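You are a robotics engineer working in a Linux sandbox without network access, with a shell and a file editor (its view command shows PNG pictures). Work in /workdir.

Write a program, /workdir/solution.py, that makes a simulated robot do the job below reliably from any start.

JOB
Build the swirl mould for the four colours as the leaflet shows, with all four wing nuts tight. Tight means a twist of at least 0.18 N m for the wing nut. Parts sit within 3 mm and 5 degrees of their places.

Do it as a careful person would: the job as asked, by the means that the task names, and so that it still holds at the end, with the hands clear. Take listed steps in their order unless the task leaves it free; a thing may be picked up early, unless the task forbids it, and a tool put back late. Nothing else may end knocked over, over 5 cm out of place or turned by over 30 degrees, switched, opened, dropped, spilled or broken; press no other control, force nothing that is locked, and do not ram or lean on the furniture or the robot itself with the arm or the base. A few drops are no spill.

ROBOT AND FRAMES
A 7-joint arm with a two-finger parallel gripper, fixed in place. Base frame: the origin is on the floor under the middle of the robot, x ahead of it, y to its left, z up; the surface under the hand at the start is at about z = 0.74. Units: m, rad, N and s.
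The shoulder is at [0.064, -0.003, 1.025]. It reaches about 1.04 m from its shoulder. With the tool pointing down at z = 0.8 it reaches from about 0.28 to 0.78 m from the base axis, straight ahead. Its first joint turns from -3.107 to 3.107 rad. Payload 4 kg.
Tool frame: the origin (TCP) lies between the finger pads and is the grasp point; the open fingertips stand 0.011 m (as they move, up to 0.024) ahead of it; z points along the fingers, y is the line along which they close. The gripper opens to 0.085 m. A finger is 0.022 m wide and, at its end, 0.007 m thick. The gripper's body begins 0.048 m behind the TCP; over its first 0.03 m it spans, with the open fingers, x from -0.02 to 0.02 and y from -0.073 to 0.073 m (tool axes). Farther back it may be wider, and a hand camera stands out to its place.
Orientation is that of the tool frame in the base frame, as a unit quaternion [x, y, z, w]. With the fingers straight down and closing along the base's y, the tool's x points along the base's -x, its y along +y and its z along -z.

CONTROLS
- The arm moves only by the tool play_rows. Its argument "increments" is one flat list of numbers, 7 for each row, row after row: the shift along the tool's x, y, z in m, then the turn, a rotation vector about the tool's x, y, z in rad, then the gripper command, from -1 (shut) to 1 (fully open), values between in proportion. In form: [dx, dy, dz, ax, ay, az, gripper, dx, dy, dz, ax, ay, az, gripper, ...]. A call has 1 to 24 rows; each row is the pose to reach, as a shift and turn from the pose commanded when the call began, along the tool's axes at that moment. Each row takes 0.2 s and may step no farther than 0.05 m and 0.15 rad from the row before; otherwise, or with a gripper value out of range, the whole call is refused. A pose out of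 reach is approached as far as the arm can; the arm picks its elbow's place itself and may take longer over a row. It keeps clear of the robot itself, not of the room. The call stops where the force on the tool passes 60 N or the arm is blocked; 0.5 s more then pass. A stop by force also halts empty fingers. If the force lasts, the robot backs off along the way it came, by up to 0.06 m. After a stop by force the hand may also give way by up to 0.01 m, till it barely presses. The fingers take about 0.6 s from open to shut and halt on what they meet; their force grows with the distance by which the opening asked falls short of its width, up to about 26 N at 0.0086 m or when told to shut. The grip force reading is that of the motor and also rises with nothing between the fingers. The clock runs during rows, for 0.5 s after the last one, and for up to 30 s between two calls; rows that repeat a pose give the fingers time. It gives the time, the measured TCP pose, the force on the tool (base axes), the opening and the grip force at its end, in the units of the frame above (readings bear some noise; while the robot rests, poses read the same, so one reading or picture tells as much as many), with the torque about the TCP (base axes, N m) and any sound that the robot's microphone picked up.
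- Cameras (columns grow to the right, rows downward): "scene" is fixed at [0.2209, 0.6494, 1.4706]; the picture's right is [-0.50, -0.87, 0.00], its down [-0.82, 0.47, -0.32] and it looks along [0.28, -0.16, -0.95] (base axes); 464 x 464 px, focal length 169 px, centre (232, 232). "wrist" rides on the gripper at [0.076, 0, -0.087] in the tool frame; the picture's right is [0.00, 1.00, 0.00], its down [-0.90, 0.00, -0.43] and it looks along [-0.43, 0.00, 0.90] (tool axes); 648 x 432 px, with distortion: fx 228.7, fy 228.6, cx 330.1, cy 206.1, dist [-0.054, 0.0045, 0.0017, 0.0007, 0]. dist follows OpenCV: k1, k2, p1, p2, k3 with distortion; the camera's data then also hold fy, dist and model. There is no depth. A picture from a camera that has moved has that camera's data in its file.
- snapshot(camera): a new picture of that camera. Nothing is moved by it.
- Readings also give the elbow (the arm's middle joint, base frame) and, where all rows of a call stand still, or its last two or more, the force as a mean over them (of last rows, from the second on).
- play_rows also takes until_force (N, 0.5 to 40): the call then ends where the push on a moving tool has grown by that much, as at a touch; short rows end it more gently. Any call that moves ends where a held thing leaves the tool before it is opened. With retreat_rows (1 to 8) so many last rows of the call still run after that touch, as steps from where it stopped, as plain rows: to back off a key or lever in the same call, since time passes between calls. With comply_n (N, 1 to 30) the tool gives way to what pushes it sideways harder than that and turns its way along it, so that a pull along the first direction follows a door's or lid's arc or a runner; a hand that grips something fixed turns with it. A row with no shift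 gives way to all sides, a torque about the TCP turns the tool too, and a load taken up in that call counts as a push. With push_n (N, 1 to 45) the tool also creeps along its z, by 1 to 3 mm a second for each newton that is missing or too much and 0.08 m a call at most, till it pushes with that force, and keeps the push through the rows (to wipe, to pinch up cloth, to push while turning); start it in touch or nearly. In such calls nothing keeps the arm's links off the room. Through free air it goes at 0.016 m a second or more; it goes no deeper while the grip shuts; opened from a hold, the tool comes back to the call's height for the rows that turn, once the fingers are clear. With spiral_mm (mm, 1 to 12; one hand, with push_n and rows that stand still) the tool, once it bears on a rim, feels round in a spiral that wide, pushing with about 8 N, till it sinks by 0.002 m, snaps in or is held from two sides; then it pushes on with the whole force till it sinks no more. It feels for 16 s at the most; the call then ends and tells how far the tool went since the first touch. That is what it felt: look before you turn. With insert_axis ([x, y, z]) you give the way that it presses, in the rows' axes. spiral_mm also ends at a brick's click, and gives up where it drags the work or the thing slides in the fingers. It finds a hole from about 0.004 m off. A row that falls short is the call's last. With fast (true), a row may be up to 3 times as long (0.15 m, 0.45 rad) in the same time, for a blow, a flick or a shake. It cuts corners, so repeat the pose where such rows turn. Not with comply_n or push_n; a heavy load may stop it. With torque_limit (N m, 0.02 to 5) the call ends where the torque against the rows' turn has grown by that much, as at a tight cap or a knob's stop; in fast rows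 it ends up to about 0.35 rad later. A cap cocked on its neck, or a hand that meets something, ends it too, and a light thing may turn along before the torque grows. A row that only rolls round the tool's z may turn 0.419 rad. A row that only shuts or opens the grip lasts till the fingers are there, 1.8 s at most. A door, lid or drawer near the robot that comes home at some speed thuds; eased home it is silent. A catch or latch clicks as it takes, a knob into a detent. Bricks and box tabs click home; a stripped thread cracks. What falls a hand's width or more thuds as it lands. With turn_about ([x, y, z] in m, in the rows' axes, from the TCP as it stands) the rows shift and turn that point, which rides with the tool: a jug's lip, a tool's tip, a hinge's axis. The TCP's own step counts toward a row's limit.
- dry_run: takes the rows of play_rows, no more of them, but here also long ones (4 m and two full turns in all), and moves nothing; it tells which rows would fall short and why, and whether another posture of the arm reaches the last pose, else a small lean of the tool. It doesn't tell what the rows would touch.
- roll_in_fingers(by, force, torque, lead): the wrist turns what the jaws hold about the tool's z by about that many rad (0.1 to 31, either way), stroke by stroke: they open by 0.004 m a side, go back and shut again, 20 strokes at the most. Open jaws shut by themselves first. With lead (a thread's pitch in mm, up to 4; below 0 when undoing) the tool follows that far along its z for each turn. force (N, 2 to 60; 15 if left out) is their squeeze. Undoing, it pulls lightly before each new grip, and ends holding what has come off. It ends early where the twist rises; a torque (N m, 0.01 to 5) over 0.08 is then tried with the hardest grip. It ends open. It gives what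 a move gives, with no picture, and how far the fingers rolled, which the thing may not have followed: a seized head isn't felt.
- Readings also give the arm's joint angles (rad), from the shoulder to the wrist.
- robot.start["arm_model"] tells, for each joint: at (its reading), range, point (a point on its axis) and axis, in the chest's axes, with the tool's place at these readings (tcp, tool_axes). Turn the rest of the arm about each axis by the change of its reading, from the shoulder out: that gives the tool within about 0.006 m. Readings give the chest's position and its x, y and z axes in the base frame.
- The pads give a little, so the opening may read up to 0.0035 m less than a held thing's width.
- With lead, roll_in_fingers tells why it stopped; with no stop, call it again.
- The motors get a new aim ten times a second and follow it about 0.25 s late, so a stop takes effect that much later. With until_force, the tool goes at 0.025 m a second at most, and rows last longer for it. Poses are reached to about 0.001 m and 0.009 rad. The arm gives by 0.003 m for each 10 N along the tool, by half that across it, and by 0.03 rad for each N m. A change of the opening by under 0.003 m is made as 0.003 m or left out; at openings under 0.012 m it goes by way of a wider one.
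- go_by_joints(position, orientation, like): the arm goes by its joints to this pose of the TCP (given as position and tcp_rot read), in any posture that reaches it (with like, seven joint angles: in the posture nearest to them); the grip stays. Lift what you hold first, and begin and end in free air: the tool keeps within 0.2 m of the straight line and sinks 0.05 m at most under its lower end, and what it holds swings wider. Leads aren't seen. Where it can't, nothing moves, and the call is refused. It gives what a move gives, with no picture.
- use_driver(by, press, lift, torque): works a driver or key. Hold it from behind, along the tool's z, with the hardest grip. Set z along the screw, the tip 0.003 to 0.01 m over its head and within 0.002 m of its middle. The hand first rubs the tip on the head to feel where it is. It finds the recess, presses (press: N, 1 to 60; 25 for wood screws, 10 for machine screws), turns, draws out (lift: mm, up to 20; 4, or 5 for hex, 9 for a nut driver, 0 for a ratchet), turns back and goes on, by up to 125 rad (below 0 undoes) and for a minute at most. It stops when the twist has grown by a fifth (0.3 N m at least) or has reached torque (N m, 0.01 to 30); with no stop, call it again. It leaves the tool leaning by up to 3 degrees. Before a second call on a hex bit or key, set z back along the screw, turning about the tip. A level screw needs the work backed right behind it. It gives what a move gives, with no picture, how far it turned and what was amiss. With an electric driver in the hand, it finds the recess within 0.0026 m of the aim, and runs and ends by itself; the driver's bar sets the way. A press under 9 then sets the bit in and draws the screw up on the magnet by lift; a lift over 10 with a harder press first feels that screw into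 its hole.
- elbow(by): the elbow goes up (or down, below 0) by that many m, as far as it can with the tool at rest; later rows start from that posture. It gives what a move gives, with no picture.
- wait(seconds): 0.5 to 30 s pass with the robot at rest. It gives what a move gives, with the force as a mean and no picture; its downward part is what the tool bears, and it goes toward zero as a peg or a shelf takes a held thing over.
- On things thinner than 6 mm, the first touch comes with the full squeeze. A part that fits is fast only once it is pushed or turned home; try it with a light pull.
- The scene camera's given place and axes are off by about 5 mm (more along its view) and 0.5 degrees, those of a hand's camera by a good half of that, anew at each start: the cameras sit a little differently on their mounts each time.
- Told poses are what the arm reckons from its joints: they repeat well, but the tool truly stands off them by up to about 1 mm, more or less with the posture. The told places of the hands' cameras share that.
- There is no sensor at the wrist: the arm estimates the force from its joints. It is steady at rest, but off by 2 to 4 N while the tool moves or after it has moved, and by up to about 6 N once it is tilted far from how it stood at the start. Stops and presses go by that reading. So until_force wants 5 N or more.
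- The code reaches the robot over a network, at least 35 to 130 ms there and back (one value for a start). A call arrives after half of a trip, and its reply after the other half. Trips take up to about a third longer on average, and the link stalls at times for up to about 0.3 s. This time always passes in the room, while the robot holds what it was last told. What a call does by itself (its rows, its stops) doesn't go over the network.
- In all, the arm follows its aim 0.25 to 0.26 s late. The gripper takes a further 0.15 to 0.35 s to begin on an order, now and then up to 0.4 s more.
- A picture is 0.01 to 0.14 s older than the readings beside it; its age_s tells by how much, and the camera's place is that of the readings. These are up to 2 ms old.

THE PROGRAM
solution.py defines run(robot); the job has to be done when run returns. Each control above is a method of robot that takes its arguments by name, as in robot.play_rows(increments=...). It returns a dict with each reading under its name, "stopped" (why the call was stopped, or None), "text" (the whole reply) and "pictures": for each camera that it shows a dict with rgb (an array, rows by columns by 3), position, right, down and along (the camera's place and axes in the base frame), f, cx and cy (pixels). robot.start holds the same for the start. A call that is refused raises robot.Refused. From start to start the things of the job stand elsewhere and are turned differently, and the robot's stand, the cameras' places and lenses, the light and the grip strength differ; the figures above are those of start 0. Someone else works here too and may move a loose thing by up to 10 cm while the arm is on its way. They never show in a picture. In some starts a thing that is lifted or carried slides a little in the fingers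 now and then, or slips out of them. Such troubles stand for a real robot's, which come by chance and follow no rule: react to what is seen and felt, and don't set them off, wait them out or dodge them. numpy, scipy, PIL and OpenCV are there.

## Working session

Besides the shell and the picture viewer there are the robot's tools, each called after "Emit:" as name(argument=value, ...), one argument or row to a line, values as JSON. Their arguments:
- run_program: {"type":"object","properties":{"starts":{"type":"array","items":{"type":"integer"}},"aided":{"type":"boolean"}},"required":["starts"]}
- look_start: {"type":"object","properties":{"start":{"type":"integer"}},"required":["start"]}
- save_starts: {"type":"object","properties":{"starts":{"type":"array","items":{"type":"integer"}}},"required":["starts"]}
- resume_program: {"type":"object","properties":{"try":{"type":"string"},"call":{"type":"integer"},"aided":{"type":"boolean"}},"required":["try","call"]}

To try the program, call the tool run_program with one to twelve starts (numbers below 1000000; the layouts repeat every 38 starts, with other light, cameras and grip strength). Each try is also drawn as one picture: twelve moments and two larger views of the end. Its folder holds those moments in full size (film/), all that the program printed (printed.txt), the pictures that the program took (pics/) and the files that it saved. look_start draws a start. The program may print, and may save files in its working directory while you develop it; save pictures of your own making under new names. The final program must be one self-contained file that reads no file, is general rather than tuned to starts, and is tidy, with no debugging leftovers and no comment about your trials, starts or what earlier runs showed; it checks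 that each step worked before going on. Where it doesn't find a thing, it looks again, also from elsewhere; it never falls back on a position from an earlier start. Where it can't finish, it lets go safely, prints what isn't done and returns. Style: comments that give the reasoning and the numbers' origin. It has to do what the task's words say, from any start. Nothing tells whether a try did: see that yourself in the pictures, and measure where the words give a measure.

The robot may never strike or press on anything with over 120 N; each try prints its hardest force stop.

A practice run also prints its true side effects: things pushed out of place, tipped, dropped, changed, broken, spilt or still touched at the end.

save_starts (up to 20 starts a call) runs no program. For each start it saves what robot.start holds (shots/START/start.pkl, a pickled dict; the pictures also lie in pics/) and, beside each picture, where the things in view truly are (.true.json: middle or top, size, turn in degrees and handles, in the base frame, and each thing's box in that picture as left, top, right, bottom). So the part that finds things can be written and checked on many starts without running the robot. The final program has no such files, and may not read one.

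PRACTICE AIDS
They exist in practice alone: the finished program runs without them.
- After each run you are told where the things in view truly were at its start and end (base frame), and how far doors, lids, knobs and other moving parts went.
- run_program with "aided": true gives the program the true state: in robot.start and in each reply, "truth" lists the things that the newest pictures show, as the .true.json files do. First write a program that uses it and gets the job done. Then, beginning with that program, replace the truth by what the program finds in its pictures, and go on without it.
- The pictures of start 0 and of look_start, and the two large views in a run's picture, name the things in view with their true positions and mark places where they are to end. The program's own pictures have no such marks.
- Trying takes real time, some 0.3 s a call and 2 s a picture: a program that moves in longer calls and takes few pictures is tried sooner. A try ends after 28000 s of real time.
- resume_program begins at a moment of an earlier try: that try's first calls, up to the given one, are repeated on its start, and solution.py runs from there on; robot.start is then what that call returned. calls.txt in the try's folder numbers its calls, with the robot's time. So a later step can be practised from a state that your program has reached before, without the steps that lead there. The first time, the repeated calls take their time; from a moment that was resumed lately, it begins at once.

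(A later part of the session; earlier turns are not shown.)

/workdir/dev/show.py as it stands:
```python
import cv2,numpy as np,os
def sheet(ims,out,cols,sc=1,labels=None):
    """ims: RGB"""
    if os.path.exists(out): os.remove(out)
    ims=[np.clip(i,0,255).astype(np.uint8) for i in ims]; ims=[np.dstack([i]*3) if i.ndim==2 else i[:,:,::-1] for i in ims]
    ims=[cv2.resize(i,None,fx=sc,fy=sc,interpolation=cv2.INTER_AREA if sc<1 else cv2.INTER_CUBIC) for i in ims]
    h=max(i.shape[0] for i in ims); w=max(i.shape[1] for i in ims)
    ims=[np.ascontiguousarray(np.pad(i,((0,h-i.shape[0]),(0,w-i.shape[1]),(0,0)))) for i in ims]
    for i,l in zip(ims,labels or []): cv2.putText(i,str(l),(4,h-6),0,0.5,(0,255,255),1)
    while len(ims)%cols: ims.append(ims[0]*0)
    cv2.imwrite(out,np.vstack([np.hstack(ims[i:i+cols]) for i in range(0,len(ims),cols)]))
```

Emit:
run_program(
  starts=[183,185],
)

```text
start 183: the program ran to its end; ended at 1792 s after 919 calls; force stops 0; side effects: none; picture: runs/043_start183/film.png
truly, at the start (base frame, m): mould base middle [0.52, 0.395, 0.796], turned 64.0 degrees; brass pin middle [0.261, 0.397, 0.798], turned -44.0 degrees; brass pin middle [0.302, 0.441, 0.798], turned -44.0 degrees; long mould wall middle [0.132, 0.668, 0.78], turned 82.0 degrees; long mould wall middle [0.25, 0.567, 0.783], turned 46.0 degrees; slotted mould end middle [0.245, 0.468, 0.783], turned 46.0 degrees; slotted mould end middle [0.348, 0.576, 0.783], turned 46.0 degrees; divider middle [0.746, 0.105, 0.796], turned 46.0 degrees; divider middle [0.774, 0.079, 0.796], turned -134.0 degrees; divider middle [0.801, 0.052, 0.796], turned 46.0 degrees; spacer comb middle [0.439, 0.563, 0.762], turned -154.0 degrees; clamp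 bar middle [0.708, 0.24, 0.76], turned -44.0 degrees; clamp bar middle [0.754, 0.195, 0.76], turned -44.0 degrees; wing nut middle [0.678, 0.328, 0.747], turned 146.0 degrees; wing nut middle [0.694, 0.093, 0.755], turned 36.0 degrees; mould wall board middle [0.271, 0.546, 0.756], turned -44.0 degrees
truly, at the end (base frame, m): mould base middle [0.472, 0.358, 0.796], turned 69.0 degrees; brass pin middle [0.423, 0.376, 0.798], turned 156.0 degrees; brass pin middle [0.52, 0.34, 0.798], turned -169.0 degrees; long mould wall middle [0.521, 0.34, 0.795], turned 70.0 degrees; long mould wall middle [0.423, 0.376, 0.795], turned -111.0 degrees; slotted mould end middle [0.434, 0.254, 0.795], turned -21.0 degrees; slotted mould end middle [0.51, 0.461, 0.795], turned 160.0 degrees; divider middle [0.493, 0.351, 0.808], turned -110.0 degrees; divider middle [0.453, 0.365, 0.808], turned -110.0 degrees; divider middle [0.473, 0.358, 0.808], turned 70.0 degrees; spacer comb middle [0.472, 0.359, 0.828], turned 160.0 degrees; clamp bar middle [0.428, 0.241, 0.834], turned -111.0 degrees; clamp bar middle [0.515, 0.476, 0.834], turned -110.0 degrees; wing nut middle [0.467, 0.494, 0.848], turned 40.0 degrees; wing nut middle [0.565, 0.458, 0.848], turned 152.0 degrees; wing nut middle [0.476, 0.222, 0.848], turned 178.0 degrees
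Setback: the nut is not where it was.
Setback: the arm did not get where it should (it fell short).
The mould is built and its four nuts are tight.

start 185: the program ran to its end; ended at 1661 s after 869 calls; force stops 0; side effects: none; picture: runs/043_start185/film.png
truly, at the start (base frame, m): mould base middle [0.563, 0.326, 0.796], turned -48.0 degrees; brass pin middle [0.243, 0.291, 0.798], turned -39.0 degrees; brass pin middle [0.281, 0.337, 0.798], turned -39.0 degrees; long mould wall middle [0.102, 0.561, 0.775], turned 60.0 degrees; long mould wall middle [0.219, 0.459, 0.783], turned 51.0 degrees; slotted mould end middle [0.222, 0.36, 0.783], turned 51.0 degrees; slotted mould end middle [0.317, 0.476, 0.783], turned 51.0 degrees; divider middle [0.713, -0.011, 0.796], turned 45.0 degrees; divider middle [0.74, -0.038, 0.796], turned -135.0 degrees; divider middle [0.767, -0.065, 0.796], turned 45.0 degrees; spacer comb middle [0.396, 0.146, 0.754], turned 80.0 degrees; clamp bar middle [0.676, 0.124, 0.76], turned -45.0 degrees; clamp bar middle [0.722, 0.078, 0.76], turned -45.0 degrees; wing nut middle [0.883, -0.057, 0.747], turned -107.0 degrees; wing nut middle [0.637, -0.006, 0.758], turned -50.0 degrees; wing nut middle [0.501, -0.024, 0.75], turned 14.0 degrees
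truly, at the end (base frame, m): mould base middle [0.563, 0.325, 0.796], turned -48.0 degrees; brass pin middle [0.524, 0.291, 0.798], turned -147.0 degrees; brass pin middle [0.602, 0.36, 0.798], turned -133.0 degrees; long mould wall middle [0.525, 0.291, 0.795], turned -48.0 degrees; long mould wall middle [0.602, 0.36, 0.795], turned 132.0 degrees; slotted mould end middle [0.491, 0.408, 0.795], turned -138.0 degrees; slotted mould end middle [0.637, 0.243, 0.795], turned 42.0 degrees; divider middle [0.548, 0.312, 0.808], turned -48.0 degrees; divider middle [0.579, 0.34, 0.808], turned -48.0 degrees; divider middle [0.564, 0.326, 0.808], turned 131.0 degrees; spacer comb middle [0.564, 0.326, 0.828], turned 42.0 degrees; clamp bar middle [0.48, 0.42, 0.834], turned -48.0 degrees; clamp bar middle [0.647, 0.232, 0.834], turned 132.0 degrees; wing nut middle [0.685, 0.266, 0.848], turned 145.0 degrees; wing nut middle [0.608, 0.197, 0.848], turned 166.0 degrees; swirl mould leaflet middle [0.709, 0.489, 0.873], turned -54.0 degrees
Setback: the arm did not get where it should (stopped in row 10: the held thing left the tool; the commanded pose is now the measured one).
The mould is built and its four nuts are tight.
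```

```bash
cd /workdir; cmp solution.py /tmp/final_c.py && echo same; ls runs | tail -4; cat dev/t_end.py; cd dev; OMP_NUM_THREADS=1 python t_end.py 043
```

```text
same
040_start150
040_start151
043_start183
043_start185
# the program's own picture after each nut was tightened: the last picture before a long gap in the numbering is the one before screwing
import sys,glob,cv2
from show import sheet
ims=[];labels=[]
for d in sorted(glob.glob(f'/workdir/runs/{sys.argv[1]}_start*')):
    if len(sys.argv)>2 and d.split('start')[1] not in sys.argv[2:]: continue
    fs=sorted(glob.glob(d+'/pics/*_wrist.png'),key=lambda f:int(f.split('/')[-1].split('_')[0]))
    ns=[int(f.split('/')[-1].split('_')[0]) for f in fs]
    after=[i for i in range(1,len(ns)) if ns[i]-ns[i-1]>35]
    print(d,[(ns[i-1],ns[i]) for i in after])
    for i in after[-4:]:
        ims.append(cv2.imread(fs[i])[:,:,::-1][60:330,160:500]); labels.append(f"{d.split('start')[1]} #{ns[i]}")
sheet(ims,'/tmp/a.png',4,1.0,labels)
/workdir/runs/043_start183 [(443, 504), (542, 607), (702, 765), (917, 980)]
/workdir/runs/043_start185 [(515, 580), (616, 680), (712, 775), (864, 927)]
```

View /tmp/a.png

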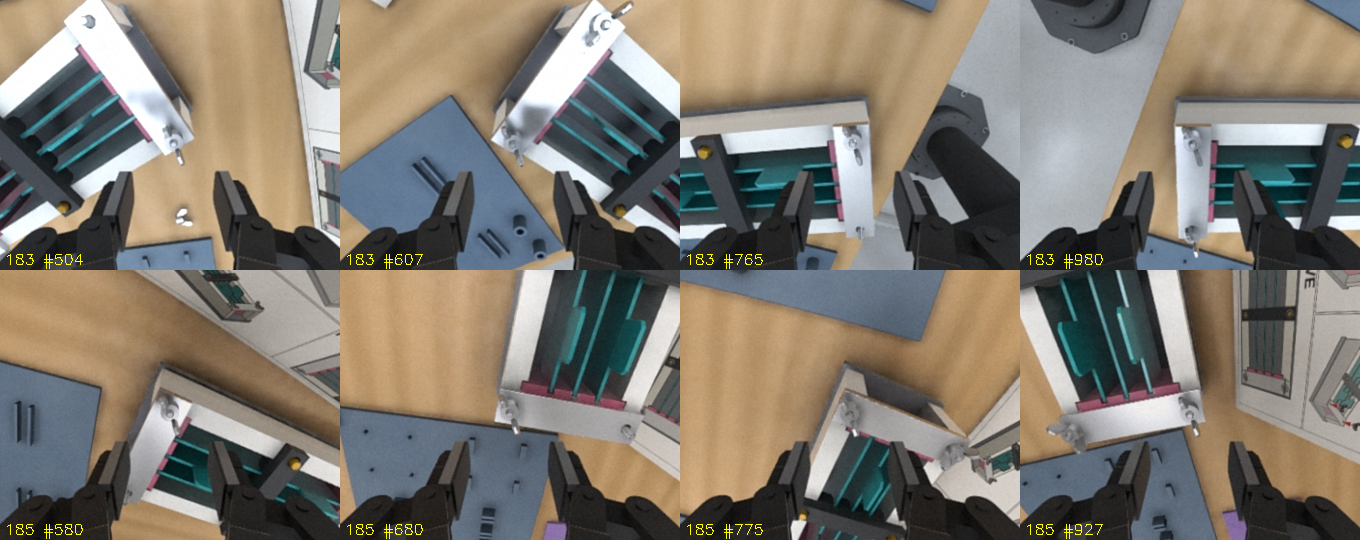

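Emit:
run_program(
  starts=[152,153,154,155],
)

```text
start 152: the program ran to its end; ended at 1552 s after 777 calls; force stops 0; side effects: none; picture: runs/044_start152/film.png
truly, at the start (base frame, m): mould base middle [0.511, 0.451, 0.796], turned 126.0 degrees; brass pin middle [0.208, 0.468, 0.798], turned -52.0 degrees; long mould wall middle [0.077, 0.659, 0.782], turned 15.0 degrees; long mould wall middle [0.215, 0.617, 0.783], turned 45.0 degrees; slotted mould end middle [0.155, 0.503, 0.783], turned 38.0 degrees; slotted mould end middle [0.274, 0.596, 0.783], turned 38.0 degrees; divider middle [0.642, 0.13, 0.796], turned 45.0 degrees; divider middle [0.669, 0.103, 0.796], turned -135.0 degrees; divider middle [0.696, 0.076, 0.796], turned 45.0 degrees; spacer comb middle [0.342, 0.305, 0.754], turned 164.0 degrees; clamp bar middle [0.605, 0.266, 0.76], turned -45.0 degrees; clamp bar middle [0.651, 0.22, 0.76], turned -45.0 degrees; wing nut middle [0.391, 0.164, 0.747], turned 158.0 degrees; wing nut middle [0.574, 0.161, 0.755], turned -156.0 degrees; wing nut middle [0.404, 0.219, 0.747], turned 117.0 degrees; wing nut middle [0.466, 0.27, 0.747], turned -93.0 degrees
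truly, at the end (base frame, m): mould base middle [0.489, 0.427, 0.796], turned 130.0 degrees; brass pin middle [0.449, 0.394, 0.798], turned 16.0 degrees; brass pin middle [0.528, 0.46, 0.798], turned -102.0 degrees; long mould wall middle [0.449, 0.394, 0.795], turned -50.0 degrees; long mould wall middle [0.528, 0.46, 0.795], turned 130.0 degrees; slotted mould end middle [0.559, 0.343, 0.795], turned 40.0 degrees; divider middle [0.505, 0.44, 0.808], turned 130.0 degrees; divider middle [0.489, 0.428, 0.808], turned -50.0 degrees; divider middle [0.473, 0.413, 0.808], turned 130.0 degrees; spacer comb middle [0.489, 0.428, 0.828], turned 40.0 degrees; clamp bar middle [0.408, 0.524, 0.834], turned -50.0 degrees; clamp bar middle [0.569, 0.331, 0.834], turned -50.0 degrees; wing nut middle [0.53, 0.297, 0.848], turned -165.0 degrees; wing nut middle [0.609, 0.364, 0.848], turned 151.0 degrees; wing nut middle [0.368, 0.49, 0.848], turned 89.0 degrees; divider board middle [0.623, 0.149, 0.753], turned -45.0 degrees
The mould is built and its four nuts are tight.

start 153: the program ran to its end; ended at 1695 s after 829 calls; force stops 0; side effects: none; picture: runs/044_start153/film.png
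truly, at the start (base frame, m): mould base middle [0.504, 0.521, 0.796], turned -40.0 degrees; brass pin middle [0.233, 0.536, 0.798], turned -44.0 degrees; long mould wall middle [0.07, 0.76, 0.78], turned -93.0 degrees; long mould wall middle [0.182, 0.662, 0.783], turned 46.0 degrees; slotted mould end middle [0.176, 0.563, 0.783], turned 46.0 degrees; slotted mould end middle [0.281, 0.67, 0.783], turned 46.0 degrees; divider middle [0.642, 0.201, 0.796], turned 45.0 degrees; divider middle [0.669, 0.174, 0.796], turned -135.0 degrees; divider middle [0.696, 0.147, 0.796], turned 45.0 degrees; spacer comb middle [0.32, 0.625, 0.762], turned 46.0 degrees; clamp bar middle [0.605, 0.336, 0.76], turned -45.0 degrees; clamp bar middle [0.651, 0.29, 0.76], turned -45.0 degrees; wing nut middle [0.393, 0.229, 0.747], turned 34.0 degrees; wing nut middle [0.586, 0.221, 0.755], turned 174.0 degrees; wing nut middle [0.351, 0.492, 0.747], turned 133.0 degrees; wing nut middle [0.345, 0.299, 0.747], turned -20.0 degrees
truly, at the end (base frame, m): mould base middle [0.454, 0.47, 0.796], turned -40.0 degrees; brass pin middle [0.42, 0.43, 0.798], turned 40.0 degrees; brass pin middle [0.487, 0.51, 0.798], turned -70.0 degrees; long mould wall middle [0.487, 0.51, 0.795], turned 140.0 degrees; long mould wall middle [0.42, 0.43, 0.795], turned -40.0 degrees; slotted mould end middle [0.37, 0.541, 0.795], turned -130.0 degrees; slotted mould end middle [0.537, 0.399, 0.795], turned 50.0 degrees; divider middle [0.467, 0.486, 0.808], turned 140.0 degrees; divider middle [0.453, 0.471, 0.808], turned -40.0 degrees; divider middle [0.44, 0.454, 0.808], turned 140.0 degrees; spacer comb middle [0.454, 0.471, 0.828], turned 50.0 degrees; clamp bar middle [0.358, 0.551, 0.834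], turned -40.0 degrees; clamp bar middle [0.55, 0.389, 0.834], turned -40.0 degrees; wing nut middle [0.517, 0.349, 0.848], turned -180.0 degrees; wing nut middle [0.584, 0.429, 0.848], turned 154.0 degrees; divider board middle [0.623, 0.22, 0.753], turned -45.0 degrees
The mould is built and its four nuts are tight.

start 154: the program ran to its end; ended at 1490 s after 766 calls; force stops 0; side effects: none; picture: runs/044_start154/film.png
truly, at the start (base frame, m): mould base middle [0.473, 0.371, 0.796], turned -40.0 degrees; brass pin middle [0.164, 0.36, 0.798], turned -42.0 degrees; brass pin middle [0.205, 0.404, 0.798], turned -42.0 degrees; long mould wall middle [0.112, 0.64, 0.782], turned -154.0 degrees; long mould wall middle [0.149, 0.529, 0.783], turned 48.0 degrees; slotted mould end middle [0.147, 0.43, 0.783], turned 48.0 degrees; slotted mould end middle [0.247, 0.541, 0.783], turned 48.0 degrees; divider middle [0.642, 0.059, 0.796], turned 45.0 degrees; divider middle [0.669, 0.032, 0.796], turned -135.0 degrees; divider middle [0.696, 0.006, 0.796], turned 45.0 degrees; spacer comb middle [0.29, 0.46, 0.762], turned -137.0 degrees; clamp bar middle [0.605, 0.195, 0.76], turned -45.0 degrees; clamp bar middle [0.651, 0.149, 0.76], turned -45.0 degrees; wing nut middle [0.417, 0.114, 0.747], turned 71.0 degrees; wing nut middle [0.566, 0.064, 0.758], turned -50.0 degrees; wing nut middle [0.442, 0.177, 0.747], turned -167.0 degrees
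truly, at the end (base frame, m): mould base middle [0.472, 0.369, 0.796], turned -41.0 degrees; brass pin middle [0.438, 0.33, 0.798], turned 86.0 degrees; brass pin middle [0.506, 0.408, 0.798], turned 93.0 degrees; long mould wall middle [0.507, 0.408, 0.795], turned 139.0 degrees; long mould wall middle [0.438, 0.33, 0.795], turned -41.0 degrees; slotted mould end middle [0.389, 0.441, 0.795], turned -131.0 degrees; slotted mould end middle [0.556, 0.297, 0.795], turned 49.0 degrees; divider middle [0.473, 0.369, 0.808], turned 139.0 degrees; divider middle [0.459, 0.353, 0.808], turned -41.0 degrees; divider middle [0.487, 0.385, 0.808], turned -41.0 degrees; spacer comb middle [0.472, 0.369, 0.828], turned -131.0 degrees; clamp bar middle [0.378, 0.452, 0.834], turned -41.0 degrees; clamp bar middle [0.568, 0.287, 0.834], turned -41.0 degrees; wing nut middle [0.411, 0.491, 0.848], turned 5.0 degrees; wing nut middle [0.343, 0.412, 0.848], turned -79.0 degrees; wing nut middle [0.602, 0.326, 0.848], turned 153.0 degrees
The mould is built and its four nuts are tight.

start 155: the program ran to its end; ended at 1636 s after 818 calls; force stops 0; side effects: none; picture: runs/044_start155/film.png
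truly, at the start (base frame, m): mould base middle [0.532, 0.408, 0.796], turned -41.0 degrees; brass pin middle [0.229, 0.396, 0.798], turned -40.0 degrees; brass pin middle [0.267, 0.442, 0.798], turned -40.0 degrees; long mould wall middle [0.132, 0.693, 0.781], turned -84.0 degrees; long mould wall middle [0.206, 0.564, 0.783], turned 50.0 degrees; slotted mould end middle [0.208, 0.465, 0.783], turned 50.0 degrees; slotted mould end middle [0.304, 0.581, 0.783], turned 50.0 degrees; divider middle [0.677, 0.095, 0.796], turned 45.0 degrees; divider middle [0.704, 0.068, 0.796], turned -135.0 degrees; divider middle [0.731, 0.041, 0.796], turned 45.0 degrees; spacer comb middle [0.355, 0.282, 0.754], turned -77.0 degrees; clamp bar middle [0.641, 0.23, 0.76], turned -45.0 degrees; clamp bar middle [0.687, 0.184, 0.76], turned -45.0 degrees; wing nut middle [0.598, 0.115, 0.755], turned 100.0 degrees; wing nut middle [0.492, 0.195, 0.747], turned 137.0 degrees
truly, at the end (base frame, m): mould base middle [0.52, 0.396, 0.796], turned -45.0 degrees; brass pin middle [0.483, 0.359, 0.798], turned 54.0 degrees; brass pin middle [0.557, 0.432, 0.798], turned -40.0 degrees; long mould wall middle [0.557, 0.432, 0.795], turned 135.0 degrees; long mould wall middle [0.483, 0.359, 0.795], turned -45.0 degrees; slotted mould end middle [0.443, 0.474, 0.795], turned -135.0 degrees; slotted mould end middle [0.598, 0.318, 0.795], turned 45.0 degrees; divider middle [0.535, 0.41, 0.808], turned 135.0 degrees; divider middle [0.52, 0.396, 0.808], turned -45.0 degrees; divider middle [0.506, 0.381, 0.808], turned 135.0 degrees; spacer comb middle [0.521, 0.396, 0.828], turned 44.0 degrees; clamp bar middle [0.609, 0.307, 0.834], turned 135.0 degrees; clamp bar middle [0.432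, 0.485, 0.834], turned -45.0 degrees; wing nut middle [0.395, 0.449, 0.848], turned 35.0 degrees; wing nut middle [0.468, 0.522, 0.848], turned 20.0 degrees; wing nut middle [0.572, 0.27, 0.848], turned 141.0 degrees
The mould is built and its four nuts are tight.
```

```bash
cd /workdir; cmp solution.py /tmp/final_c.py && echo same; cd dev; OMP_NUM_THREADS=1 python t_end.py 044
```

```text
same
/workdir/runs/044_start152 [(475, 540), (577, 641), (679, 743), (776, 835)]
/workdir/runs/044_start153 [(508, 573), (617, 681), (717, 781), (822, 889)]
/workdir/runs/044_start154 [(431, 496), (535, 600), (637, 701), (760, 823)]
/workdir/runs/044_start155 [(471, 536), (592, 656), (693, 756), (815, 878)]
```

View /tmp/a.png

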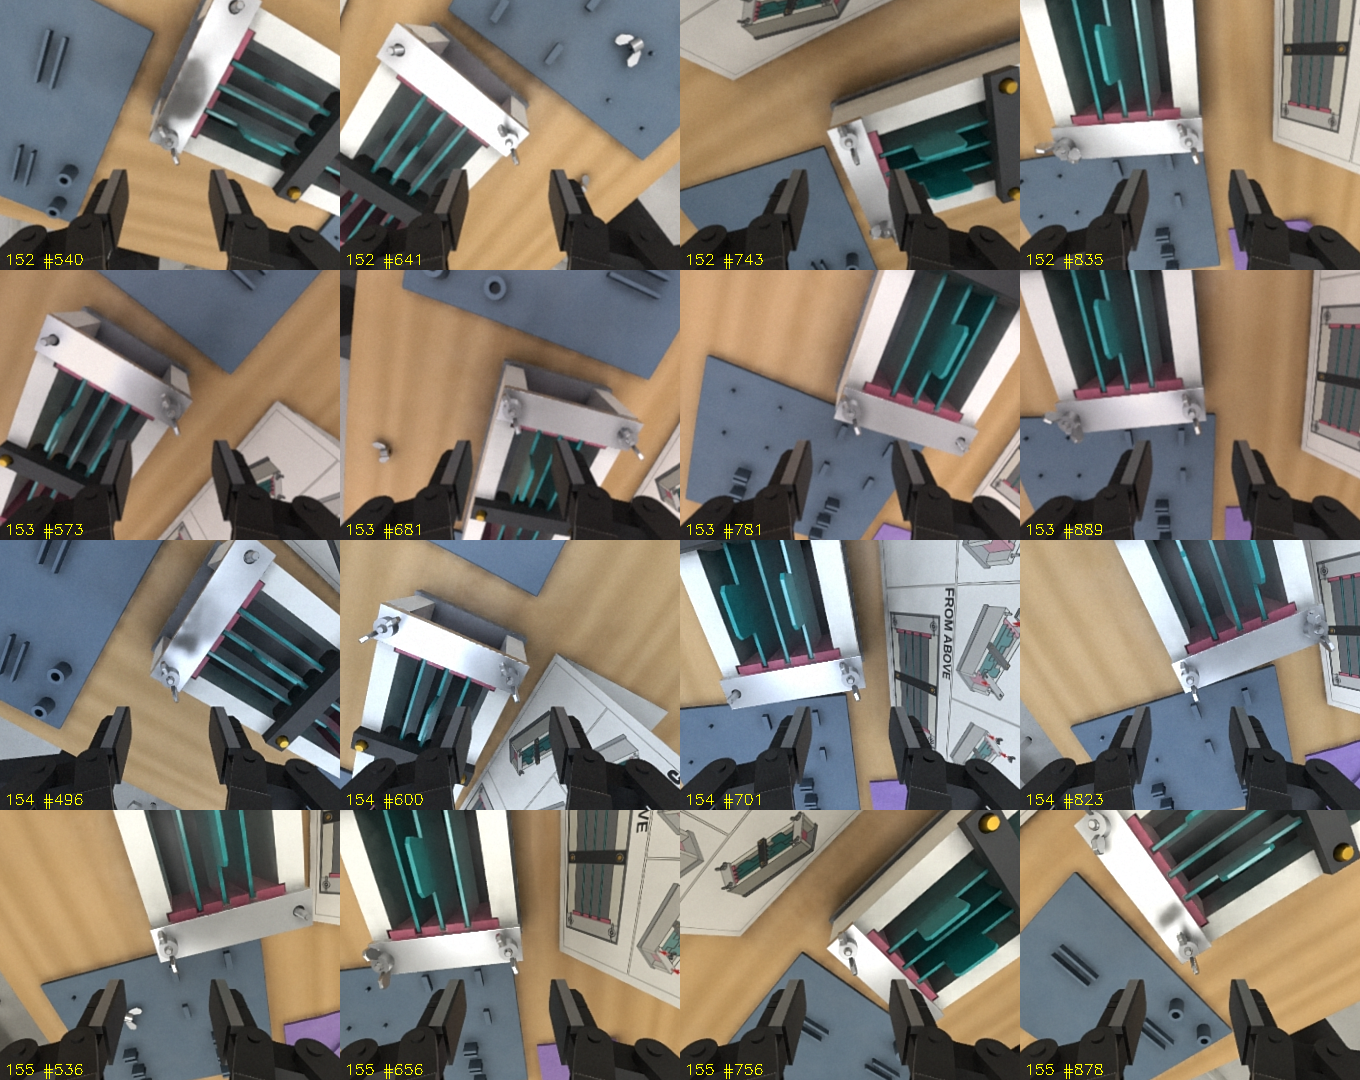

